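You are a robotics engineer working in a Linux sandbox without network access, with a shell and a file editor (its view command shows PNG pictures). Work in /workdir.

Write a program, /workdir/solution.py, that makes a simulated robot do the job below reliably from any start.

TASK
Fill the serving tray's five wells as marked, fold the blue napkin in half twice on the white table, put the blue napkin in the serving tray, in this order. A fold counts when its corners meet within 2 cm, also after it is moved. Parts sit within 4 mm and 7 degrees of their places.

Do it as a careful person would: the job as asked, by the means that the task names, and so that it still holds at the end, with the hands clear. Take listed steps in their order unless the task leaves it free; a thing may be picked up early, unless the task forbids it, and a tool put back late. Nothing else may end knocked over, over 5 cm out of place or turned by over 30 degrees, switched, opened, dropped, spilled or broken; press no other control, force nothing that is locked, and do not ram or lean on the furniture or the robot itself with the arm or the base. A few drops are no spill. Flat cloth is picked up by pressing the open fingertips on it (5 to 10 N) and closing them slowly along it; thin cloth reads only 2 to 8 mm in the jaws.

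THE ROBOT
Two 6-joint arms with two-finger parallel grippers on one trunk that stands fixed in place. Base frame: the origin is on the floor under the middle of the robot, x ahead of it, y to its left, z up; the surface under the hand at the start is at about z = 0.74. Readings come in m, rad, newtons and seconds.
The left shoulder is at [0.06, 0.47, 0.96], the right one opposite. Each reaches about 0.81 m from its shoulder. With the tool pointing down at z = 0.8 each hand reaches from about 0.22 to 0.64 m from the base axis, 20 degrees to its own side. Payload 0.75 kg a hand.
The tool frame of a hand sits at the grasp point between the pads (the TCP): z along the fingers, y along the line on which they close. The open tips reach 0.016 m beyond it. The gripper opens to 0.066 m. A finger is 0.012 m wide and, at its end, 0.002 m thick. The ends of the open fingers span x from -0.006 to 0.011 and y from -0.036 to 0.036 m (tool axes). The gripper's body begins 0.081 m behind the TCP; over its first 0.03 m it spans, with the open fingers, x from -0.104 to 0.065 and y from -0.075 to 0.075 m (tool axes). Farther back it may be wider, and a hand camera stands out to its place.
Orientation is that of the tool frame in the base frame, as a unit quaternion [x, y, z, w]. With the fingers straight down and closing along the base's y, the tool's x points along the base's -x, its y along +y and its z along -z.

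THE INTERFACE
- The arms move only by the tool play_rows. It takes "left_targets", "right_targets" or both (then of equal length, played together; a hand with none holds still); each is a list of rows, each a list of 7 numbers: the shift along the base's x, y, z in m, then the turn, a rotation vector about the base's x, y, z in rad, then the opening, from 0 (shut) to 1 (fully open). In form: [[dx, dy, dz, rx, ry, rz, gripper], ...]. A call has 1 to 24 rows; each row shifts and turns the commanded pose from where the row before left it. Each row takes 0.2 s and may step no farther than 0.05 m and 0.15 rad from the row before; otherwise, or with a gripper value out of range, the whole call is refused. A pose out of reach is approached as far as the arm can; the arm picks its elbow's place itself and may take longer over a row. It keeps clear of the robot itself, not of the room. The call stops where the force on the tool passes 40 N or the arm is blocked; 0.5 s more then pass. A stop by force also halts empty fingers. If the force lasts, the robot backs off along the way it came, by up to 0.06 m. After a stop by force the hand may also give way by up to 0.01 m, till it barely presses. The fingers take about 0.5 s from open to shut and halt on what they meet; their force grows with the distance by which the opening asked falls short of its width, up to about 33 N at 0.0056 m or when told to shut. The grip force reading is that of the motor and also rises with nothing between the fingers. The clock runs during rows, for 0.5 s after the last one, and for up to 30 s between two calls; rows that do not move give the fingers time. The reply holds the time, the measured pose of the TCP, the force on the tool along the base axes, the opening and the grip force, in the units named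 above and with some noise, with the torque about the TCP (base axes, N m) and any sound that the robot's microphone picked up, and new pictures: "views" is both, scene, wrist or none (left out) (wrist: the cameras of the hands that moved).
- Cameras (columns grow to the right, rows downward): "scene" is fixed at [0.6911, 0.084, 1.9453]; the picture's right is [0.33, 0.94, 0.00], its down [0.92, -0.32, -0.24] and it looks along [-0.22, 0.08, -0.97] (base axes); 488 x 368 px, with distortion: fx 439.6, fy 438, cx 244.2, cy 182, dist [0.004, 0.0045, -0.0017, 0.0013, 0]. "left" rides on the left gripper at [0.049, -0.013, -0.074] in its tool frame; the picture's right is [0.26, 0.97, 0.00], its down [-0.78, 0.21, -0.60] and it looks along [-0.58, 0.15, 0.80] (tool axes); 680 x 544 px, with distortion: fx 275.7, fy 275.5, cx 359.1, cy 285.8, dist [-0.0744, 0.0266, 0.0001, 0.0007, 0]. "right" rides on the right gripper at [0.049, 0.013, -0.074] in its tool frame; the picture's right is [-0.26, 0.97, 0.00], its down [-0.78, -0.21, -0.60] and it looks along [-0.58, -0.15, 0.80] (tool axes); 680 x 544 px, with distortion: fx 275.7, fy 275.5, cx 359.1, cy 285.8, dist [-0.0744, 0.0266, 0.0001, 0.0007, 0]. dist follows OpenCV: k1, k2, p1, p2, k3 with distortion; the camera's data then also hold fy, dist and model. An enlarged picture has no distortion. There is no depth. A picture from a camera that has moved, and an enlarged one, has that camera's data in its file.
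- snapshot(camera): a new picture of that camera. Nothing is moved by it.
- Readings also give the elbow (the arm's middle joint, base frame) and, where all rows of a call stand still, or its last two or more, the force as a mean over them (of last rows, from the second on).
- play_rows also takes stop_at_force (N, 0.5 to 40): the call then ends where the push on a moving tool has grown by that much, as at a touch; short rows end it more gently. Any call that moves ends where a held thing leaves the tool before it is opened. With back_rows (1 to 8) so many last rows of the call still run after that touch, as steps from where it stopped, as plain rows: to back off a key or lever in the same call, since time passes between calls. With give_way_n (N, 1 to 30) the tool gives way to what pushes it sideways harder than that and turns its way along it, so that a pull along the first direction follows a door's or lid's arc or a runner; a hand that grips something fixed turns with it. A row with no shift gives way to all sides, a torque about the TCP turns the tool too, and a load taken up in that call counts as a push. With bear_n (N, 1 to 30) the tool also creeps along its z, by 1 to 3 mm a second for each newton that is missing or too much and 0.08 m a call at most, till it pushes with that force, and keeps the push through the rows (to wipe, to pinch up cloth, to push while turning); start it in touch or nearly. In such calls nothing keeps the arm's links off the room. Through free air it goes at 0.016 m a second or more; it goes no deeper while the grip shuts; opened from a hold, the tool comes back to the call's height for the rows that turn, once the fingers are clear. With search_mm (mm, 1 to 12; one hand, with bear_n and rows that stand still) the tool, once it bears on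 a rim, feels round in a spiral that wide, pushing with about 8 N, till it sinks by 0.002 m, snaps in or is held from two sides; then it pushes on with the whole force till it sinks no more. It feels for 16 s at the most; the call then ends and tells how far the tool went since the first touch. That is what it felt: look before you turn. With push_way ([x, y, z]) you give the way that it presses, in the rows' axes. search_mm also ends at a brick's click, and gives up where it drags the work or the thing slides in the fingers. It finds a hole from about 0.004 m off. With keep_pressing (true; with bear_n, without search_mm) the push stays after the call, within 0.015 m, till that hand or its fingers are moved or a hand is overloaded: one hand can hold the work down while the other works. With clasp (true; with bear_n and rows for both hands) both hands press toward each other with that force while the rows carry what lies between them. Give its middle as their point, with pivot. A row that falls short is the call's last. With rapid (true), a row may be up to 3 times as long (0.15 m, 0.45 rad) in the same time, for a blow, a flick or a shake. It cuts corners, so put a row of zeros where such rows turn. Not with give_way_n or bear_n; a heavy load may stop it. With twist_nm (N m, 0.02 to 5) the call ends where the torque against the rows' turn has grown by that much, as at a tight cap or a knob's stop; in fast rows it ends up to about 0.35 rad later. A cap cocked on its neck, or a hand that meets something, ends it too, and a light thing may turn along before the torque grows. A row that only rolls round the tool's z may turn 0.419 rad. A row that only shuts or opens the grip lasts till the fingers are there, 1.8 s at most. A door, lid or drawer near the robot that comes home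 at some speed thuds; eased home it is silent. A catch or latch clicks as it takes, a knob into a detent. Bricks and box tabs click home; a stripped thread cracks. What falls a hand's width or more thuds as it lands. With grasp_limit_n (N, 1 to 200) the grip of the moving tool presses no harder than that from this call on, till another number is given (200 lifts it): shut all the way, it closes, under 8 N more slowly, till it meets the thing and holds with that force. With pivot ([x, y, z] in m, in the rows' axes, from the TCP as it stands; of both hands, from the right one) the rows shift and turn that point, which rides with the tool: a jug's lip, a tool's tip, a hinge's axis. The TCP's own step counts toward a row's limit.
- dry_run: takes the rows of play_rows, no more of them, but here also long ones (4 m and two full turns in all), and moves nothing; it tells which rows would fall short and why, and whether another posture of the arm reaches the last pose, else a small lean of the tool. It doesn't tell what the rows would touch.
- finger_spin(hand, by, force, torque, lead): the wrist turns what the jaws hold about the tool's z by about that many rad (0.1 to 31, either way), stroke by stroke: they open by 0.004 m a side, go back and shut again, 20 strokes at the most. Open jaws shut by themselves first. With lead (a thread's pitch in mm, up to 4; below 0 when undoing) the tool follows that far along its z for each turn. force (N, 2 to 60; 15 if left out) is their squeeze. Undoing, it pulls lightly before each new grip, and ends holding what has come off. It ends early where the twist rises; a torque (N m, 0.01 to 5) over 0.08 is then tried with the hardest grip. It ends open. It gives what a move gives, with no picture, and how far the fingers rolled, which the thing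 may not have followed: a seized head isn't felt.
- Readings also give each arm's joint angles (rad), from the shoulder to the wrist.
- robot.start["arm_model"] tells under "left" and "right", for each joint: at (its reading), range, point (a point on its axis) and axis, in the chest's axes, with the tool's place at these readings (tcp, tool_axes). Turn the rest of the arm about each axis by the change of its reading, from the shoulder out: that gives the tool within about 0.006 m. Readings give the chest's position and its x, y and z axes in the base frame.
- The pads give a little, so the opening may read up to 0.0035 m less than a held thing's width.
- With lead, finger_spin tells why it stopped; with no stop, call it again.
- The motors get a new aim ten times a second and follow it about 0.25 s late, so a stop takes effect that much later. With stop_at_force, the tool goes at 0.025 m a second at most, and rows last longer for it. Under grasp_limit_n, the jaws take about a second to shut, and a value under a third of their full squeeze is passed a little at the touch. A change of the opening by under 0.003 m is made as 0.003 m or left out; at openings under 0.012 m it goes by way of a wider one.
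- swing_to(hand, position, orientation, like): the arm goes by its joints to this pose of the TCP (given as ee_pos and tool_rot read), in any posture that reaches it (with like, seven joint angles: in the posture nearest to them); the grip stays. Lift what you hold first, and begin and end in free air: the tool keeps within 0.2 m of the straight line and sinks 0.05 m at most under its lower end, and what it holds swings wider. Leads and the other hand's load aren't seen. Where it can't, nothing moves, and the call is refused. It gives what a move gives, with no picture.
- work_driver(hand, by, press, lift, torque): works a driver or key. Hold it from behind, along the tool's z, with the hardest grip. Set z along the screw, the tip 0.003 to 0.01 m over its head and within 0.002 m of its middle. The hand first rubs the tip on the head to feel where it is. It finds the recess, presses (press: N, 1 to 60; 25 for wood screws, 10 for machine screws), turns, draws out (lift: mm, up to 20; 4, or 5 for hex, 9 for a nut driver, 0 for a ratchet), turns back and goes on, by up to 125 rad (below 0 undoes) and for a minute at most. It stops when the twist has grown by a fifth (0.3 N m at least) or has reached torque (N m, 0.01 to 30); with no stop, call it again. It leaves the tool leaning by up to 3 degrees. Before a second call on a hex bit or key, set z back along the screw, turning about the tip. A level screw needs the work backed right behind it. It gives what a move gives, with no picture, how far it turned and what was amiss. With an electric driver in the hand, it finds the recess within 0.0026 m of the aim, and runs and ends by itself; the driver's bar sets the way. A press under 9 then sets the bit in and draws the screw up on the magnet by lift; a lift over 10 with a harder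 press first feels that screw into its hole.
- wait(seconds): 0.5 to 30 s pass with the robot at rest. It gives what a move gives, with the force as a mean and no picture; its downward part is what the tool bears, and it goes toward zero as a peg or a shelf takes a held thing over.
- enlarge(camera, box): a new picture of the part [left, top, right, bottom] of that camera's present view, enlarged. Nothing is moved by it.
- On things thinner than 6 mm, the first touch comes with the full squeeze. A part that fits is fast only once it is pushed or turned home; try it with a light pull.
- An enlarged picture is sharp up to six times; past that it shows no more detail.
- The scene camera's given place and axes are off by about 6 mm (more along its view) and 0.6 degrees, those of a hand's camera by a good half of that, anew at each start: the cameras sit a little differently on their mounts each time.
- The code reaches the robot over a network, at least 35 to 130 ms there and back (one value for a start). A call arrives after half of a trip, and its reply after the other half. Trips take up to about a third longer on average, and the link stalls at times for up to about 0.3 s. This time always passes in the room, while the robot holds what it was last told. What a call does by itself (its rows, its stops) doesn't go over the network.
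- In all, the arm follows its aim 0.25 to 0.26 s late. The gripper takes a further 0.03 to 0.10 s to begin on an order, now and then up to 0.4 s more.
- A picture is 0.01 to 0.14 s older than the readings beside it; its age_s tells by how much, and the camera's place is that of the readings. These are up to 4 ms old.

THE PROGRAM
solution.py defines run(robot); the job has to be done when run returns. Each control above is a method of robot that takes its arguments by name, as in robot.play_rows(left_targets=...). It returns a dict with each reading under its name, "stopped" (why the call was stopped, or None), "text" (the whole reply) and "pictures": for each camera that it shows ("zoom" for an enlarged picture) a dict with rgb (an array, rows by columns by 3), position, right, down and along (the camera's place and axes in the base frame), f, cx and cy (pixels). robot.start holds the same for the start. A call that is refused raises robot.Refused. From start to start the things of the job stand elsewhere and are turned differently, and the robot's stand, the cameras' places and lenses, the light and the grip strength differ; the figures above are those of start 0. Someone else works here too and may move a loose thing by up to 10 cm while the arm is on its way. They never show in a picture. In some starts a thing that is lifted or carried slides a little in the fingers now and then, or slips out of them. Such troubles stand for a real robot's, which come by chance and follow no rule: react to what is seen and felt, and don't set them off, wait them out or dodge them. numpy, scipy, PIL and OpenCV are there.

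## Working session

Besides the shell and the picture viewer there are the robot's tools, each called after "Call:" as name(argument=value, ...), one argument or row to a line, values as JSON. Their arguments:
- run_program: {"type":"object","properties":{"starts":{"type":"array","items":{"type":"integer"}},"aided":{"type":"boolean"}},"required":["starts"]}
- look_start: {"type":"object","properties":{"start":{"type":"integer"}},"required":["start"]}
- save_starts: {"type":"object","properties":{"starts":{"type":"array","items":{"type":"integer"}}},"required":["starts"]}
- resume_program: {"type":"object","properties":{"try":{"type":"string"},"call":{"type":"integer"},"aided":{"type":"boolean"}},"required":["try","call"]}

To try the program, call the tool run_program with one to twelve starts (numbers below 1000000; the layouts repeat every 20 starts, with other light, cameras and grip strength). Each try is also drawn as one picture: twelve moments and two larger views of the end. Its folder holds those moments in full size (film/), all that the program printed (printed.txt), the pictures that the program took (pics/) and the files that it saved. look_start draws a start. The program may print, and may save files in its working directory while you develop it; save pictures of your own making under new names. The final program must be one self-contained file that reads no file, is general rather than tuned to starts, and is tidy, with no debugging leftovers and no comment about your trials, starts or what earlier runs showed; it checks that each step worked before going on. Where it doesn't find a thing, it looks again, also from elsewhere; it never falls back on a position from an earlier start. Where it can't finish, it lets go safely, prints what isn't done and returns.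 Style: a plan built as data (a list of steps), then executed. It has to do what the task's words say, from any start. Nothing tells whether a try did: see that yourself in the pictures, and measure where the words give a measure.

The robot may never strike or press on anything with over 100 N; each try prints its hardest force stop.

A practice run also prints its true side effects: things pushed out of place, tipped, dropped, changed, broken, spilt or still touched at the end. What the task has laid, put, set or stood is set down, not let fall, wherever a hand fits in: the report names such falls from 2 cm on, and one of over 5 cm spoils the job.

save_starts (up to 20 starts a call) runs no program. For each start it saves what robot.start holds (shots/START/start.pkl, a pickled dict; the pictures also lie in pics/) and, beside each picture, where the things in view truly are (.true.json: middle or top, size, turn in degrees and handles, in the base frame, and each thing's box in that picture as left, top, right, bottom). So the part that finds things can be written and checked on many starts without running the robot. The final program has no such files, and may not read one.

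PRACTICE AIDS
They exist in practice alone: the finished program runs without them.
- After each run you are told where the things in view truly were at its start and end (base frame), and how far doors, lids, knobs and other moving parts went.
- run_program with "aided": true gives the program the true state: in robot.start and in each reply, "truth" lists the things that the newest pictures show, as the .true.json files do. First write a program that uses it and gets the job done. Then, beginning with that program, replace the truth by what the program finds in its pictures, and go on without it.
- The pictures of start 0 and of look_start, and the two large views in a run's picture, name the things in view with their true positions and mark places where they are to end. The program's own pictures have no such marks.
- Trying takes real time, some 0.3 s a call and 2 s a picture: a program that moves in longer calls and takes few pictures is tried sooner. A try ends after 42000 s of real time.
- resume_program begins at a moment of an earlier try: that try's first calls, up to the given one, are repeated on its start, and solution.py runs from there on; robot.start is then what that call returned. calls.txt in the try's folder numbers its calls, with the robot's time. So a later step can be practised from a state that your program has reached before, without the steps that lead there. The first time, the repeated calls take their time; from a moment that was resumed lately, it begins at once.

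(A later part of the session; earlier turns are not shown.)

```bash
cd /workdir && cat src/c_cloth_see.py; sed -n 1,70p src/d_tray_see.py
```

```text
# ---------------------------------------------------------------- seeing the napkin

CLOTH_Z = TABLE_Z + 0.0015
CHECK_LOOK = (0.85, 0.52, 0.17, 0.25)
CHECK_PITCH, STRIPE, CHECKS = 0.0603, 0.0133, 6
HALF_SIDE = CHECKS * CHECK_PITCH / 2
WORK_AREA = ((0.16, -0.42), (0.86, 0.62))


class Map:
    """A picture redrawn as seen from straight above, on a level plane; rows run along x and columns along y."""

    def __init__(self, view, low, high, height, cell=0.001):
        self.low, self.cell, self.height = np.array(low[:2], float), cell, height
        axes = [np.arange(a, b, cell) for a, b in zip(low[:2], high[:2])]
        self.points = grid(*axes, [height]).reshape(len(axes[0]), len(axes[1]), 3)
        pixels = view.project(self.points)
        self.seen = view.sees(pixels, 0)
        self.rgb = view.colour(pixels, 0.5) * self.seen[..., None]
        bright = self.rgb[self.seen] if self.seen.any() else np.ones((1, 3))
        self.white = np.median(bright[bright.min(1) >= np.percentile(bright.min(1), 85)], 0)
        self.shade = self.rgb / np.maximum(self.white, 1)

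    def place(self, columns_rows):
        cells = np.asarray(columns_rows, float).reshape(-1, 2)[:, ::-1]
        return np.c_[self.low + cells * self.cell, np.full(len(cells), self.height)]

    def cells(self, points):
        return ((np.asarray(points)[..., :2] - self.low) / self.cell)[..., ::-1]

    def blueness(self):
        red, _, blue = np.moveaxis(self.shade, -1, 0)
        return (blue - red) / (blue + red + 0.1)


def check_edges(plan):
    """The outlines of the napkin's dark squares."""
    dark = plan.blueness() > 0.27
    red = cv2.GaussianBlur(plan.shade[..., 0], (0, 0), 0.8)
    slope = np.stack(np.gradient(cv2.GaussianBlur(red, (0, 0), 1.2))[::-1], -1)
    edges = Edges()
    for outline in cv2.findContours(dark.astype(np.uint8), cv2.RETR_LIST, cv2.CHAIN_APPROX_NONE)[0]:
        if cv2.contourArea(outline) * plan.cell ** 2 < 4e-4:
            continue
        cells = outline[::8, 0].astype(np.float32)
        outward = unit(sample(slope, cells))
        offsets = np.arange(-4, 4.1, 0.25)
        rise = np.maximum(np.gradient(sample(red, cells[:, None] + outward[:, None] * offsets[:, None]), axis=1), 0)
        weights = np.maximum(rise - 0.5 * rise.max(1, keepdims=True), 0) + 1e-9
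        cells = cells + outward * ((weights * offsets).sum(1) / weights.sum(1))[:, None]
        across = np.c_[outward[:, ::-1], np.zeros(len(cells))]
        edges += Edges(plan.place(cells), np.cross(UP, across), [CHECK_LOOK] * len(cells))[rise.sum(1) > 0.2]
    return edges


def flat(point, yaw):
    """A frame on the table."""
    return pose([point[0], point[1], TABLE_Z], turn(UP * yaw))


def rigid_fit(points, places):
    """The level shift and turn that take the points closest to the places."""
    a, b = points - points.mean(0), places - places.mean(0)
    rotation = turn(UP * np.arctan2(np.cross(a, b)[:, 2].sum(), (a * b)[:, :2].sum()))
    return pose(places.mean(0) - rotation @ points.mean(0), rotation)


class Cloth:
    """What a picture shows of the napkin: its outline, the middles of its whole dark squares, and their edges."""

    def __init__(self, view, height=CLOTH_Z, area=WORK_AREA):
        self.plan = plan = Map(view, *area, height)
        self.blue = blue = cv2.GaussianBlur(plan.blueness(), (0, 0), 1.0) * (plan.shade[..., 2] > 0.3)
        cloth = cv2.morphologyEx((blue > 0.045).astype(np.uint8), cv2.MORPH_CLOSE, np.ones((5, 5)))
        labels, count = ndimage.label(cv2.morphologyEx(cloth, cv2.MORPH_OPEN, np.ones((3, 3))))
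        darks = ndimage.sum(blue > 0.27, labels, np.arange(count + 1))
        if darks[1:].max(initial=0) * plan.cell ** 2 < 0.003:
            raise Trouble("the napkin is not in sight")
        mask = ndimage.binary_fill_holes(labels == 1 + darks[1:].argmax())
        self.outline = plan.place(cv2.findContours(mask.astype(np.uint8), cv2.RETR_EXTERNAL, cv2.CHAIN_APPROX_NONE)[0][0])
        self.share = mask.sum() * plan.cell ** 2 / (2 * HALF_SIDE) ** 2
        self.edges = check_edges(plan)
        red = cv2.GaussianBlur(plan.shade[..., 0], (0, 0), 0.8)
        dark = mask & (red < (np.median(red[mask & (blue > 0.27)]) + np.median(red[mask & (blue < 0.2)])) / 2)
        dark = cv2.morphologyEx(dark.astype(np.uint8), cv2.MORPH_OPEN, np.ones((7, 7)))
        _, _, stats, middles = cv2.connectedComponentsWithStats(dark)
        sizes = stats[:, cv2.CC_STAT_AREA] * (plan.cell / (CHECK_PITCH - STRIPE)) ** 2
        self.squares = plan.place(middles[(sizes > 0.8) & (sizes < 1.25)])

    def box(self):
        """The frame of the smallest rectangle round the outline, turned by 45 degrees at most, and its sides."""
        corners = cv2.boxPoints(cv2.minAreaRect(self.outline[:, :2].astype(np.float32)))
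        frame = flat(corners.mean(0), wrap(4 * heading(corners[1] - corners[0])) / 4)
        return frame, np.ptp(apply(inverse(frame), self.outline), axis=0)[:2]

    def blueness_at(self, points):
        return sample(self.blue, self.plan.cells(points))


class Weave:
    """The napkin's own shape, taken while it lies open: where its threads run, in a frame at its middle."""

    def __init__(self, cloth):
        frame, _ = cloth.box()
        if len(cloth.squares) < 30:
            raise Trouble("the napkin is not seen lying open")
        local = apply(inverse(frame), cloth.squares)[:, :2]
        index = np.round((local - (local.min(0) + local.max(0)) / 2) / CHECK_PITCH - 0.5) + 0.5
        self.threads = np.c_[index * CHECK_PITCH, np.zeros(len(index))]
        for axis, way in enumerate(np.eye(3)[:2]):
            beyond = [cloth.squares[index[:, axis] * side > 2] + side * CHECK_PITCH / 2 * frame[:3, axis] for side in (-1, 1)]
            low, high = (np.median(cloth.blueness_at(points)) for points in beyond)
            self.threads += np.sign(low - high) * STRIPE / 2 * way
        self.frame = rigid_fit(self.threads, cloth.squares)
        self.squares = apply(inverse(self.frame), cloth.squares)
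        nearness = self.nearness(self.threads)
        self.weights = np.linalg.solve(nearness + 0.01 * np.eye(len(nearness)), self.squares - self.threads)

    def nearness(self, threads):
        distances = np.linalg.norm(np.reshape(threads, (-1, 1, 3)) - self.threads, axis=2)
        return np.exp(-0.5 * (distances / 0.08) ** 2)

    def at(self, along, across):
        """Where the point that far from the middle, counted along the threads, lies in the napkin's frame."""
        threads = np.stack(np.broadcast_arrays(along, across, 0.0), -1)
        return threads + (self.nearness(threads) @ self.weights).reshape(threads.shape)

    def top_layer(self, cloth, guess, uppermost):
        """The napkin's frame as it lies for the part that is uppermost (a test on thread places), from a guess."""
        own = self.squares[uppermost(self.threads)]
        for reach in (0.029, 0.015, 0.006):
            distances = np.linalg.norm(apply(guess, own)[:, None] - cloth.squares, axis=2)
            matched = distances.min(1, initial=1) < reach
            if matched.sum() < max(2, len(own) / 2):
                raise Trouble("the napkin's top layer does not lie flat")
            guess = rigid_fit(own[matched], cloth.squares[distances.argmin(1)[matched]])
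        return guess


# ---------------------------------------------------------------- seeing the tray and its parts

# The tray's frame lies on the table under its middle, with x along the row of wells and y toward that row.
TRAY_HALF = np.array([0.1495, 0.165])
BLOCK_Y, BLOCK_TOP, RIM_TOP, FLOOR_TOP, WELL_FLOOR = 0.075, 0.032, 0.0242, 0.006, 0.018
WELL_Y, LABEL_Y, LABEL_HALF = 0.1283, 0.087, np.array([0.02235, 0.00776])
BAY_MIDDLE, BAY_HALF = np.array([0.0, -0.0415, FLOOR_TOP]), np.array([0.141, 0.115])
TRAY_BOXES = np.array([[[-0.15, 0.073, 0], [0.15, 0.165, BLOCK_TOP]], [[-0.15, -0.165, 0], [0.15, -0.156, RIM_TOP]],
                       [[-0.15, -0.165, 0], [-0.141, 0.075, RIM_TOP]], [[0.141, -0.165, 0], [0.15, 0.075, RIM_TOP]],
                       [[-1, -1, -1], [1, 1, FLOOR_TOP]]])
WELL_LOOK, SIDE_LOOK = (0.45, 0.5, 0.5, 0.0), (0.5, 0.75, 0.9, 0.5)
CORNER_SIGNS = np.array([[-1, -1], [1, -1], [1, 1], [-1, 1]])

# A part's top is a bright ring as wide as its wall, or a cap with holes; hue is log(red / green) and log(blue / green)
# there. It is held depth below its top. Its well lies behind the label with its name, which has the given look.
Part = namedtuple("Part", "name radius height wall holes hue contrast depth well_x well_radius label")
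GLASS = Part("juice glass", 0.028, 0.080, 0.0024, 0, (0.05, 0.0), 0.1, 0.009, -0.11246, 0.02733, (-0.46, -0.77, -0.91, 0.4))
DIP = Part("dip pot", 0.025, 0.046, 0.003, 0, (-0.4, -0.3), 0.3, 0.003, -0.04316, 0.02436, (0.09, -0.54, -0.36, 0.25))
BUTTER = Part("butter pot", 0.0215, 0.042, 0.003, 0, (0.15, -0.9), 0.3, 0.003, 0.02012, 0.02084, (-0.64, -0.76, -0.15, 0.35))
SALT = Part("salt shaker", 0.013, 0.0535, 0.0, 6, (0.03, 0.0), 0.4, 0.011, 0.07341, 0.01531, (-0.69, -0.91, -1.03, 0.45))
PEPPER = Part("pepper shaker", 0.013, 0.0535, 0.0, 3, (0.03, 0.0), 0.4, 0.011, 0.12135, 0.01518, (0.6, 0.43, 0.3, 0.0))
PARTS = (BUTTER, DIP, SALT, PEPPER, GLASS)
HOLE_RING, CAP_RISE = 0.0055, 0.0012
LEAST_MATCH = 0.3


def ring(count):
    angles = np.arange(count) * 2 * np.pi / count
    return np.stack([np.cos(angles), np.sin(angles), 0 * angles], 1)


def tray_edges(eye):
    """The tray's edges as seen from this point, all in the tray's frame."""
    edges = Edges()
    for part in PARTS:
        edges += Edges.circle([part.well_x, WELL_Y, BLOCK_TOP], part.well_radius, WELL_LOOK, 24)
        corners = np.c_[[part.well_x, LABEL_Y] + CORNER_SIGNS * LABEL_HALF, [BLOCK_TOP] * 4]
        for index, count in enumerate((11, 4, 11, 4)):
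            edges += Edges.line(corners[index], corners[(index + 1) % 4], part.label, count)
    x, y = TRAY_HALF
    corners = np.array([[-x, -y], [x, -y], [x, BLOCK_Y], [x, y], [-x, y], [-x, BLOCK_Y]])
    for start, end in zip(corners, np.roll(corners, -1, 0)):
        facing = np.cross([*(end - start), 0], UP)[:2] @ (eye[:2] - start) > 0
        height = 0 if facing else BLOCK_TOP if min(start[1], end[1]) >= BLOCK_Y else RIM_TOP
        edges += Edges.line([*start, height], [*end, height], SIDE_LOOK, int(np.linalg.norm(end - start) / 0.008))
    return edges


def spot_tray(view):
    """The tray's frame, roughly: where its brown shape and its two coloured labels match the picture best."""
    plan = Map(view, (0.0, -0.6), (1.1, 0.85), TABLE_Z + RIM_TOP, 0.005)
    red, green, blue = np.moveaxis(np.log(plan.shade + 0.03), -1, 0)
    brown = np.clip((red - blue - 0.15) / 0.15, 0, 1) * (green < -0.6) * (red > green)
    layers = np.dstack([brown, blue > -0.4, green - red > 0.25, (green - blue > 0.5) & (green > -0.8)]).astype(np.float32)
    offsets = np.arange(-48, 49) * plan.cell
    options = []
    for yaw in np.radians(np.arange(0, 360, 4)):
        local = (grid(offsets, offsets, [0]) @ turn(UP * yaw)).reshape(len(offsets), len(offsets), 3)[..., :2]
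        beyond = (abs(local) - TRAY_HALF).max(-1)
        labels = [(abs(local - [part.well_x, LABEL_Y]) < LABEL_HALF + 0.002).all(-1) for part in (DIP, BUTTER)]
        shapes = [beyond < 0, (beyond > 0) & (beyond < 0.02), *labels]
        template = np.dstack([shape * weight / shape.sum() for shape, weight in zip(shapes, (3, 1, 0.6, 0.6))])
        _, score, _, cell = cv2.minMaxLoc(cv2.matchTemplate(layers, template.astype(np.float32), cv2.TM_CCORR))
        options.append((score, yaw, plan.place(np.add(cell, 48))[0]))
    _, yaw, middle = max(options, key=lambda option: option[0])
    return flat(middle, yaw)
```

```bash
cd /workdir && for s in 1 3 7 9 11 15 2 5 8 10 12 19; do echo "== $s"; grep -E 'truth map|pressed left|closed left|NAPKIN (closed|hanging|swung|laid)' runs/032_start$s/log.txt | head -7 | cut -c1-110; done
```

```text
== 1
    truth map residual [ 0.6  0.2  1.1  0.5 -0.4 -2.1 -1.3  1.5]
    pressed left [0.7 0.3 3. ] [ 0.3 -0.1 -0. ]
    closed left [ 0.8 -1.4  2.9] WIDTH 1.6
    NAPKIN closed [[350, 128, 741], [299, -231, 741], [616, -284, 741], [666, 76, 741]] 0.756 0.93 d03 d12 d01
    NAPKIN hanging [[591, 82, 755], [580, -279, 759], [582, -287, 760], [611, 72, 763]] 0.936 0.09 d03 d12 d01
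    NAPKIN swung [[577, 80, 753], [584, -279, 759], [590, -287, 760], [592, 75, 764]] 0.936 0.1 d03 d12 d01 d2
    NAPKIN laid [[525, 87, 741], [534, -275, 741], [536, -281, 742], [517, 82, 742]] 0.763 0.52 d03 d12 d01 d2
== 3
    truth map residual [ 0.8  0.4  0.1  0.5  0.8 -1.4 -1.8  0.5]
    pressed left [-1.3  2.5  0.3] [ 0.1  0.2 -0. ]
    closed left [-0.2  3.   0.2] WIDTH 2.1
    NAPKIN closed [[330, 169, 741], [331, -194, 741], [652, -199, 741], [648, 164, 741]] 0.756 0.93 d03 d12 d0
    NAPKIN hanging [[589, 79, 759], [580, -282, 758], [585, -288, 761], [594, 73, 769]] 0.938 0.08 d03 d12 d01
    NAPKIN swung [[591, 76, 753], [582, -285, 759], [590, -290, 762], [597, 71, 769]] 0.938 0.1 d03 d12 d01 d2
    NAPKIN laid [[527, 85, 741], [531, -278, 741], [531, -281, 742], [513, 81, 742]] 0.763 0.51 d03 d12 d01 d2
== 7
    truth map residual [ 1.3  1.   0.9  0.1  0.2 -2.3 -2.4  1.2]
    pressed left [-0.9  0.8  1.4] [0.4 0.1 0.4]
    closed left [-0.  -1.4  1.3] WIDTH 2.0
    NAPKIN closed [[327, 116, 741], [312, -248, 741], [631, -268, 741], [647, 95, 741]] 0.757 0.92 d03 d12 d01
    NAPKIN hanging [[582, 83, 761], [581, -277, 754], [582, -285, 759], [599, 77, 772]] 0.937 0.09 d03 d12 d01
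    NAPKIN swung [[591, 86, 753], [582, -277, 755], [582, -282, 760], [602, 79, 769]] 0.934 0.08 d03 d12 d01 d
    NAPKIN laid [[527, 90, 741], [531, -273, 741], [531, -278, 741], [515, 84, 742]] 0.763 0.51 d03 d12 d01 d2
== 9
    truth map residual [ 1.8  0.7 -0.2 -0.3  0.7 -1.3 -2.3  0.8]
    pressed left [ 1.1 -1.   1.2] [ 0.2 -0.1  0.2]
    closed left [ 1.8 -3.6  1.2] WIDTH 1.9
    NAPKIN closed [[315, 95, 741], [284, -268, 741], [606, -304, 741], [634, 58, 741]] 0.759 0.93 d03 d12 d01 
    NAPKIN hanging [[583, 81, 758], [562, -279, 765], [584, -287, 761], [604, 74, 767]] 0.936 0.1 d03 d12 d01 
    NAPKIN swung [[590, 83, 755], [566, -278, 765], [592, -286, 762], [597, 75, 770]] 0.933 0.11 d03 d12 d01 d
    NAPKIN laid [[526, 86, 741], [519, -278, 741], [530, -279, 741], [509, 83, 742]] 0.762 0.51 d03 d12 d01 d2
== 11
    truth map residual [ 2.5  1.1 -0.  -1.3 -0.1 -1.2 -2.4  1.3]
    pressed left [ 0.  -1.4 -1.3] [-0.   0.   0.2]
    closed left [ 1.1 -2.8 -1.4] WIDTH 1.8
    NAPKIN closed [[280, 162, 741], [324, -199, 741], [644, -167, 741], [601, 194, 741]] 0.755 0.93 d03 d12 d0
    NAPKIN hanging [[578, 76, 758], [576, -284, 760], [586, -291, 764], [596, 70, 768]] 0.939 0.09 d03 d12 d01
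    NAPKIN swung [[592, 79, 756], [577, -283, 760], [585, -288, 764], [611, 70, 773]] 0.938 0.09 d03 d12 d01 d
    NAPKIN laid [[518, 82, 741], [523, -281, 741], [523, -285, 741], [506, 77, 742]] 0.766 0.51 d03 d12 d01 d2
== 15
    truth map residual [ 1.1  0.5  0.1  0.2  0.7 -1.4 -1.9  0.7]
    pressed left [-1.9  1.2  1.5] [0.1 0.5 0.3]
    closed left [-0.3  1.4  1.3] WIDTH 2.2
    NAPKIN closed [[331, 172, 741], [325, -192, 741], [648, -203, 741], [652, 161, 741]] 0.756 0.92 d03 d12 d0
    NAPKIN hanging [[579, 71, 760], [580, -289, 759], [594, -297, 762], [590, 64, 767]] 0.937 0.11 d03 d12 d01
    NAPKIN swung [[571, 61, 753], [581, -298, 761], [612, -305, 765], [581, 53, 765]] 0.937 0.13 d03 d12 d01 d
    NAPKIN laid [[523, 81, 741], [532, -282, 741], [531, -288, 741], [512, 74, 742]] 0.761 0.51 d03 d12 d01 d2
== 2
    truth map residual [ 1.5  0.9  0.1 -0.3  0.5 -1.2 -2.1  0.7]
    pressed left [-0.4  1.1  1.7] [ 0.2 -0.1 -0.2]
    closed left [-2.   0.8  1.8] WIDTH 8.8
    NAPKIN closed [[297, 127, 741], [266, -235, 741], [587, -262, 741], [600, 101, 741]] 0.76 0.91 d03 d12 d01
    NAPKIN hanging [[598, 92, 775], [576, -270, 755], [579, -283, 760], [617, 56, 766]] 0.939 0.09 d03 d12 d01
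    NAPKIN swung [[592, 86, 765], [582, -276, 755], [593, -288, 760], [608, 54, 761]] 0.935 0.11 d03 d12 d01 d
    NAPKIN laid [[516, 93, 741], [532, -268, 741], [533, -279, 741], [508, 83, 742]] 0.765 0.51 d03 d12 d01 d2
== 5
    truth map residual [ 1.6  0.6 -0.2 -0.4  0.3 -1.  -1.8  0.9]
    pressed left [0.3 0.3 1.4] [0.3 0.1 0.2]
    closed left [ 1.  -2.6  1.2] WIDTH 9.1
    NAPKIN closed [[328, 139, 741], [312, -225, 741], [635, -237, 741], [631, 127, 741]] 0.762 0.91 d03 d12 d0
    NAPKIN hanging [[572, 89, 782], [588, -273, 757], [590, -291, 761], [582, 70, 765]] 0.937 0.08 d03 d12 d01
    NAPKIN swung [[568, 87, 774], [586, -274, 757], [592, -292, 762], [601, 70, 756]] 0.937 0.09 d03 d12 d01 d
    NAPKIN laid [[508, 95, 741], [530, -265, 741], [532, -282, 741], [515, 81, 741]] 0.765 0.53 d03 d12 d01 d2
== 8
    truth map residual [ 1.3  0.7  0.5  0.1  0.4 -1.9 -2.2  1.1]
    pressed left [ 1.5 -2.7  0.5] [-0.5 -0.3 -0.1]
    closed left [-0.2 -3.5  0.5] WIDTH 8.9
    NAPKIN closed [[293, 126, 741], [238, -234, 741], [557, -283, 741], [596, 79, 741]] 0.759 0.9 d03 d12 d01 
    NAPKIN hanging [[590, 91, 774], [571, -269, 754], [575, -282, 760], [608, 71, 767]] 0.938 0.08 d03 d12 d01
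    NAPKIN swung [[599, 90, 768], [582, -271, 754], [589, -285, 759], [600, 76, 763]] 0.934 0.07 d03 d12 d01 d
    NAPKIN laid [[511, 95, 741], [529, -268, 741], [528, -281, 741], [513, 81, 742]] 0.764 0.51 d03 d12 d01 d2
== 10
    truth map residual [ 1.   0.3  0.3  0.1  0.1 -1.5 -1.5  1.1]
    pressed left [ 2.4 -0.5  2.9] [-0.1 -0.2 -0.2]
    closed left [ 2.5 -1.   2.9] WIDTH 3.1
    NAPKIN closed [[377, 141, 741], [328, -219, 741], [651, -257, 741], [670, 106, 741]] 0.759 0.9 d03 d12 d01
    NAPKIN hanging [[584, 86, 779], [559, -275, 755], [578, -296, 759], [583, 67, 758]] 0.938 0.09 d03 d12 d01
    NAPKIN swung [[564, 82, 784], [567, -277, 755], [602, -296, 761], [570, 63, 770]] 0.935 0.15 d03 d12 d01 d
    NAPKIN laid [[493, 88, 741], [517, -273, 741], [520, -291, 741], [514, 72, 741]] 0.763 0.53 d03 d12 d01 d2
== 12
    truth map residual [ 0.9  0.8 -0.1  0.4  1.3 -1.2 -2.1  0. ]
    pressed left [-1.   1.9  0.7] [ 0.4  0.1 -0.1]
    closed left [-0.4  1.3  0.8] WIDTH 1.8
    NAPKIN closed [[261, 29, 741], [329, -329, 741], [646, -266, 741], [558, 86, 741]] 0.758 0.9 d03 d12 d01 d
    NAPKIN hanging [[590, 89, 779], [573, -272, 759], [582, -288, 765], [605, 72, 767]] 0.941 0.1 d03 d12 d01 
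    NAPKIN swung [[581, 87, 774], [578, -273, 760], [595, -289, 765], [592, 74, 768]] 0.939 0.09 d03 d12 d01 d
    NAPKIN laid [[496, 99, 741], [525, -263, 741], [526, -281, 741], [513, 82, 741]] 0.764 0.52 d03 d12 d01 d2
== 19
    truth map residual [ 1.   0.5  0.5  1.5  1.5 -3.  -3.   0.9]
    pressed left [-3.1  2.5  2.6] [0.5 1.  0.4]
    closed left [-0.1  2.6  2. ] WIDTH 2.3
    NAPKIN closed [[367, 137, 741], [355, -226, 741], [674, -248, 741], [688, 115, 741]] 0.758 0.93 d03 d12 d0
    NAPKIN hanging [[593, 75, 761], [580, -287, 755], [581, -295, 758], [602, 66, 769]] 0.938 0.09 d03 d12 d01
    NAPKIN swung [[568, 68, 760], [583, -293, 756], [582, -300, 759], [574, 58, 773]] 0.935 0.12 d03 d12 d01 d
    NAPKIN laid [[524, 82, 741], [531, -280, 741], [530, -287, 741], [512, 76, 742]] 0.762 0.51 d03 d12 d01 d2
```

```bash
cd /workdir && cat dev/t34.py dev/fake.py dev/synth.py dev/build.sh dev/offl.py; sed -n 1,75p src/a_geom.py
```

```text
import sys; sys.path.insert(0,'dev')
import numpy as np, offl, fake, util, synth
S=offl.load('dev/e16.py')
S.Arm.take_bearings=lambda *a,**k: np.eye(4); S.start_number=lambda:int(sys.argv[1])
P=synth.picture; F=S.flat
f1=F((0.357,-0.112),0.02); f2=F((0.357,0.10),0.0)
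z=[P(F((0.47,-0.03),0.1)),P(f1,(0.0,1)),P(f1,(0.0,1)),P(f2,(0.0,1),(-1,-0.03)),P(f2,(0,1),(-1,0)),P(f2,(0,1),(-1,0)),P(F((0.357,0.155),0),(0,1),(-1,0))]
f=fake.Fake(S,2,z)
S.trace=lambda b,r,p: print(f.n,round(r['t'],1),[(a.name[0],S.ints(S.apply(a.tool,S.TIP)),np.degrees(a.angles).round().astype(int).tolist()) for a in p])
S.say=print; S.TRUTH['blue napkin']=util.truth(2)['blue napkin']
S.trial(f)
"""kinematic stand-in for the robot: checks code paths, reach and clearances"""
import sys, numpy as np, offl, util, cv2
class Fake:
    class Refused(Exception): pass
    def __init__(s, S, n, zooms=()):
        s.S = S; s.start = offl.start(n); s.arms = {h: S.Arm(h, s.start) for h in S.HANDS}; s.cmd = {h: a.command for h, a in s.arms.items()}; s.w = {h: 0.066 for h in S.HANDS}; s.t = 0; s.zooms = list(zooms); s.n = 0; s.wr = {h: 1 for h in S.HANDS}; s.q = {}
    def reply(s, pictures={}):
        r = dict(t=s.t, text="", stopped=None, pictures=pictures)
        for h, a in s.arms.items():
            q = s.q[h] = a.angles_for(s.cmd[h], s.wr[h]); r.update({h + "_ee_pos": s.cmd[h][:3, 3], h + "_tool_rot": s.S.Rotation.from_matrix(s.cmd[h][:3, :3]).as_quat(), h + "_joint angles": np.insert(q, 2, 0), h + "_width": max(s.w[h], 0.002), h + "_contact_force": [0, 0, 0], h + "_wrist_torque": [0, 0, 0]})
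        return r
    def play_rows(s, views=None, bear_n=None, **k):
        S = s.S; s.n += 1; warn = {}
        n = max(len(k.get(h + "_targets", [])) for h in S.HANDS); assert 1 <= n <= 24
        for i in range(n):
            for h, a in s.arms.items():
                if h + "_targets" not in k: continue
                row = np.array(k[h + "_targets"][i]); assert np.linalg.norm(row[:3]) <= 0.05 and np.linalg.norm(row[3:6]) <= 0.15
                s.cmd[h] = t = S.nudged(s.cmd[h], row[:6]); s.w[h] = row[6] * 0.066
                tips = S.apply(t, S.TIP + np.array([[0, -0.5, 0], [0, 0.5, 0]]) * s.w[h])
                if bear_n: s.cmd[h] = t = S.raised(t, max(-0.004, 0.741 - tips[:, 2].min()))
                p = S.apply(t, S.HAND_POINTS[:500]); s.wr[h] = min((1, -1), key=lambda x: abs(a.angles_for(t, x) - s.q.get(h, a.angles)).max()); q = a.angles_for(t, s.wr[h]); jump = abs(q - s.q.get(h, q)).max(); s.q[h] = q
                for name, bad in (("span", a.span(t) - S.LONGEST_SPAN), ("joints", max((a.limits[:, 0] + 0.08 - q).max(), (q - a.limits[:, 1] + 0.08).max())), ("plate", np.minimum(0.192 - p[:, 0], 0.84 - p[:, 2]).max()), ("table", 0.745 - p[:, 2].min()), ("jump", jump - 0.6), ("singular", 0.15 - abs(q[4]))):
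                    if bad > 0: warn[h, name] = max(warn.get((h, name), 0), round(bad, 3))
            c = S.box_distance(S.apply(S.inverse(s.cmd['left']) @ s.cmd['right'], S.HAND_POINTS), S.HAND_BOXES)
            if c < 0.045: warn["hands"] = min(warn.get("hands", 1), round(c, 3))
        s.t += 0.5 + 0.2 * n
        if warn: print("WARN call", s.n, warn)
        return s.reply({h: s.start["pictures"][h] for h in S.HANDS})
    def swing_to(s, hand, position, orientation, like):
        s.n += 1; s.t += 2; s.cmd[hand] = s.S.pose(position, s.S.Rotation.from_quat(orientation).as_matrix()); s.wr[hand] = np.sign(like[5]); return s.reply()
    def snapshot(s, camera): s.n += 1; return s.reply({camera: s.start["pictures"][camera]})
    def enlarge(s, camera, box):
        s.n += 1; z = s.zooms.pop(0) if len(s.zooms) > 1 else s.zooms[0]; z, shift = z if isinstance(z, tuple) else (z, (0, 0))
        p = util.loadpic(z) if isinstance(z, str) else dict(z)
        if len(shift) > 2:
            m = np.array([1, -1, 1]); p = {**p, "position": p["position"] * m, "right": -m * p["right"], "down": m * p["down"], "along": m * p["along"], "rgb": p["rgb"][:, ::-1].copy(), "cx": p["rgb"].shape[1] - 1 - p["cx"]}
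        p["position"] = p["position"] + [*shift[:2], 0]; return s.reply({"zoom": p})
"""synthetic top-down pictures of the napkin for offline checks"""
import numpy as np, cv2
def picture(frame, xr=(-1,1), yr=(-1,1), H=0.1809):
    f=1200.; n=1200; pos=np.array([0.45,0.0,1.94]); right=np.array([0,1.,0]); down=np.array([1.,0,0]); along=np.array([0,0,-1.])
    v,u=np.mgrid[:n,:n]; P=np.stack([pos[0]+(v-600)/f*1.2, pos[1]+(u-600)/f*1.2],-1)
    L=(P-frame[:2,3])@frame[:2,:2]
    inside=(L[...,0]>max(-H,xr[0]))&(L[...,0]<min(H,xr[1]))&(L[...,1]>max(-H,yr[0]))&(L[...,1]<min(H,yr[1]))
    dark=((L[...,0]+H)%0.0603>0.0133)&((L[...,1]+H)%0.0603>0.0133)
    rgb=np.full((n,n,3),220,np.uint8); rgb[inside]=(150,175,205); rgb[inside&dark]=(64,104,172)
    return dict(rgb=rgb,position=pos,right=right,down=down,along=along,f=f,cx=600,cy=600)
#!/bin/bash
cd /workdir; cat src/[a-y]_*.py src/z_dev.py "$@" > solution.py; python3 -m py_compile solution.py && python3 -c "
import runpy; m=runpy.run_path('solution.py'); assert 'run' in m and 'trial' in m; print('built')"
"""offline harness: loads src + extras, builds arms from a saved start"""
import sys, glob, types, pickle
sys.path.insert(0,'/workdir/dev')
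def load(*extra):
    m=types.ModuleType('S'); 
    for f in sorted(glob.glob('/workdir/src/[a-z]_*.py'))+list(extra): exec(compile(open(f).read(),f,'exec'),m.__dict__)
    return m
def start(s): return pickle.load(open(f'/workdir/shots/{s}/start.pkl','rb'))
"""Fills the serving tray's wells, folds the napkin twice and lays it in the tray."""
import re
from collections import namedtuple

import cv2
import numpy as np
from scipy import ndimage
from scipy.optimize import least_squares
from scipy.spatial.transform import Rotation

HANDS = ("left", "right")
UP = np.array([0.0, 0.0, 1.0])
TABLE_Z = 0.74


# ---------------------------------------------------------------- geometry

def turn(vector):
    return Rotation.from_rotvec(vector).as_matrix()


def turn_vector(matrix):
    return Rotation.from_matrix(matrix[:3, :3]).as_rotvec()


def pose(position=(0, 0, 0), axes=None):
    result = np.eye(4)
    result[:3, 3] = position
    if axes is not None:
        result[:3, :3] = axes[:3, :3]
    return result


def inverse(frame):
    return pose(-frame[:3, :3].T @ frame[:3, 3], frame[:3, :3].T)


def apply(frame, points):
    return np.asarray(points, float) @ frame[:3, :3].T + frame[:3, 3]


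def nudged(frame, step, pivot=None):
    """The frame shifted by step[:3] and turned by step[3:] about the pivot (default: its origin)."""
    pivot = frame[:3, 3] if pivot is None else pivot
    rotation = turn(step[3:6])
    return pose(pivot + step[:3] + rotation @ (frame[:3, 3] - pivot), rotation @ frame[:3, :3])


def gap(frame, other):
    """The step that takes the frame to the other one."""
    return np.r_[other[:3, 3] - frame[:3, 3], turn_vector(other[:3, :3] @ frame[:3, :3].T)]


def unit(vectors):
    return vectors / (np.linalg.norm(vectors, axis=-1, keepdims=True) + 1e-12)


def heading(vector):
    return np.arctan2(vector[1], vector[0])


def level(angle):
    return np.array([np.cos(angle), np.sin(angle), 0.0])


def wrap(angle):
    return (angle + np.pi) % (2 * np.pi) - np.pi


def pointing_down(yaw, lean=0.0):
    """Tool axes with the hand camera facing along yaw and the fingers leaning that way."""
    return turn(UP * yaw) @ turn([0, -lean, 0]) @ np.diag([-1.0, 1.0, -1.0])


def grid(*axes):
```

```bash
cd /workdir && grep -E 'hands|^\[' runs/032_start1/log.txt | sed -n 20,52p | cut -c1-230; cat dev/e15.py; cat dev/sum.py
```

```text
[23] t=57.0 (229) | r [357.3  45.7 762.4] e[-5.2 10.7 -0.2] F[1. 6. 5.] w2.4 
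[24] t=58.5 (238) | l [475.  58. 798.] e[ 0.4  0.8 -2.8] F[ 8. -6. -7.] w1.8 | r [360.8  39.3 794. ] e[ 1.3 -6.6 -9.8] F[ 3.  9. -6.] w2.2 
    hands 54 [-111, -3, -7] [-112.  -39.  -17.] [-67.  26.  88.]
[25] t=61.0 (247) | l [475.8 146.1 941.5] e[1.2 1.3 0.7] F[ 9. -4. -4.] w1.8 | r [363.2 128.  940.9] e[ 3.8 -6.6 -2.9] F[ -5. -16.  -1.] w2.2 
    hands 52 [-110, -2, -4] [-126.  -53.   -5.] [-35.  52.  50.]
[27] t=64.5 (261) | l [487.1  -0.9 823.4] e[ 0.2 -1.2  2.5] F[-9.  9.  3.] w1.8 | r [375.9 -23.4 818.6] e[ 3.  -5.  -5.2] F[1. 1. 2.] w2.2 
    hands 52 [-109, -6, -8] [-121.  -36.    2.] [-83.  17.  98.]
[28] t=66.7 (270) | l [489.9 -32.2 762.9] e[ 0.3  2.3 -1.8] F[-9.  9.  5.] w1.8 | r [375.4 -55.2 768.1] e[-0.2 -1.9  0.3] F[1. 1. 4.] w2.2 
    hands 52 [-113, -7, 2] [-119.  -33.    1.] [-123.   18.  137.]
[29] t=68.2 (278) | r [386.8 -72.4 763.3] e[-0.7 -1.2 -4.7] F[ 3.  7. -5.] w39.6 
[30] t=70.0 (285) | r [386.3 -73.6 846.5] e[-1.2 -2.3 -5.5] F[ 0.  0. -4.] w39.6 
[31] t=73.3 (295) | r [ 241.  -506.3  995.6] e[ 1.2 -6.  -4.4] F[-4.  1. -4.] w39.6 
[32] t=74.7 (301) | l [492.5 -47.9 779.6] e[-0.2  0.8 -0.5] F[-10.   9.   4.] w45.6 
[33] t=76.6 (304) | l [493.2 -49.7 860.4] e[ 0.5 -0.9 -3.7] F[-0.  2. -5.] w45.6 
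[34] t=80.2 (307) | l [ 359.5  249.  1000.4] e[-0.5 -1.   0.5] F[ 7. -6.  1.] w45.6 
[35] t=84.0 (309) | l [240.9 559.2 999.5] e[ 0.8 -0.8 -0.4] F[-3. -2. -2.] w45.6 
[37] t=88.0 (312) | l [435.   79.7 851.1] e[-3.   1.7  0.3] F[-9. 10.  0.] w57.6 
[38] t=89.3 (313) | l [436.1  77.3 780.9] e[ 0.3 -2.9  3. ] F[ 1. -3.  3.] w57.6 
[39] t=92.5 (321) | l [434.4  79.5 761.8] e[ -1.5  -0.6 -16.1] F[-4.  4.  6.] w57.6 
[40] t=95.9 (339) | l [444.9  58.1 761.5] e[ 5.9  7.2 -0.4] F[-5.  7.  7.] w2.6 
[41] t=97.8 (351) | l [440.1  65.7 829. ] e[-2.3 -7.3  3.1] F[ 12. -12.  -3.] w2.6 
[43] t=100.5 (364) | l [436.7 108.9 771.5] e[ 0.8 -3.5  3.6] F[ 0. -2.  3.] w2.6 
[44] t=102.0 (369) | l [430.4 128.4 772.9] e[-2.5 -2.7  1.2] F[ 9. -8. -4.] w44.6 
[45] t=103.8 (371) | l [431.  127.1 857.9] e[-1.8 -4.   2.2] F[-1.  1. -5.] w44.6 
[46] t=107.5 (373) | l [ 239.9  551.1 1003.6] e[-0.1 -8.9  3.7] F[-1. -2. -4.] w44.6 
[48] t=111.3 (377) | l [429.6 111.9 854.6] e[-2.8 -7.1  3.7] F[-8.  8.  0.] w57.6 
[49] t=112.5 (378) | l [431.4 114.7 783. ] e[ 1.2 -6.3  5.1] F[-1. -0.  2.] w57.6 
[50] t=115.7 (388) | l [433.5 120.9 761.8] e[  3.1  -0.1 -16. ] F[-1.  0.  6.] w57.6 
[51] t=119.1 (407) | l [440.8 101.5 761.8] e[ 2.8  9.2 -0.1] F[-8.  9.  7.] w4.0 
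[52] t=122.0 (422) | l [450.8  18.  968.4] e[-0.5 -7.4  2.5] F[-10.  12.  -4.] w3.6 
[53] t=124.1 (431) | l [ 470.2 -130.4  963.1] e[-2.4 -6.   1.9] F[-10.  15.  -2.] w3.6 
[55] t=128.5 (452) | l [445.4  53.6 771.2] e[-1.9 -8.5  3.4] F[ 10. -12.  -4.] w3.4 
[56] t=129.9 (457) | l [441.7  73.6 772.5] e[-0.  -2.2  1.3] F[ 11. -12.  -4.] w45.2 
def run(robot):
    try: trial(robot)
    except Trouble as t: say("TROUBLE", t)
    except Exception:
        import traceback; say("CRASH", traceback.format_exc())
        if LOG is None: raise
def trial(robot):
    body = Body(Spy(robot)); tray = Tray()
    get_bearings(body, tray)
    for part in PARTS:
        say("PART", part.name); fill_well(body, tray, part)
    tray.survey(body); say("SEATED", len(tray.seated))
import sys,re,glob
run=sys.argv[1]; pat=sys.argv[2] if len(sys.argv)>2 else '.'; 
for d in sorted(glob.glob(f'/workdir/runs/{run}_start*'),key=lambda x:int(x.split('start')[-1])):
    s=d.split('start')[-1]
    if len(sys.argv)>3 and s not in sys.argv[3].split(','): continue
    print('==',s)
    for l in open(d+'/log.txt'):
        if re.search(pat,l):
            m=re.match(r'\s*NAPKIN (.*?) (\[\[.*\]\]) (\S+) (\S+) d03.*d13 (.*)',l)
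            if m:
                c=eval(m.group(2)); print('  ',m.group(1).ljust(8),' '.join('%d,%d,%d'%(p[0],p[1],p[2]-740) for p in c),'| d',*m.group(5).split()[:2])
            else: print('  ',l.strip()[:230])
```

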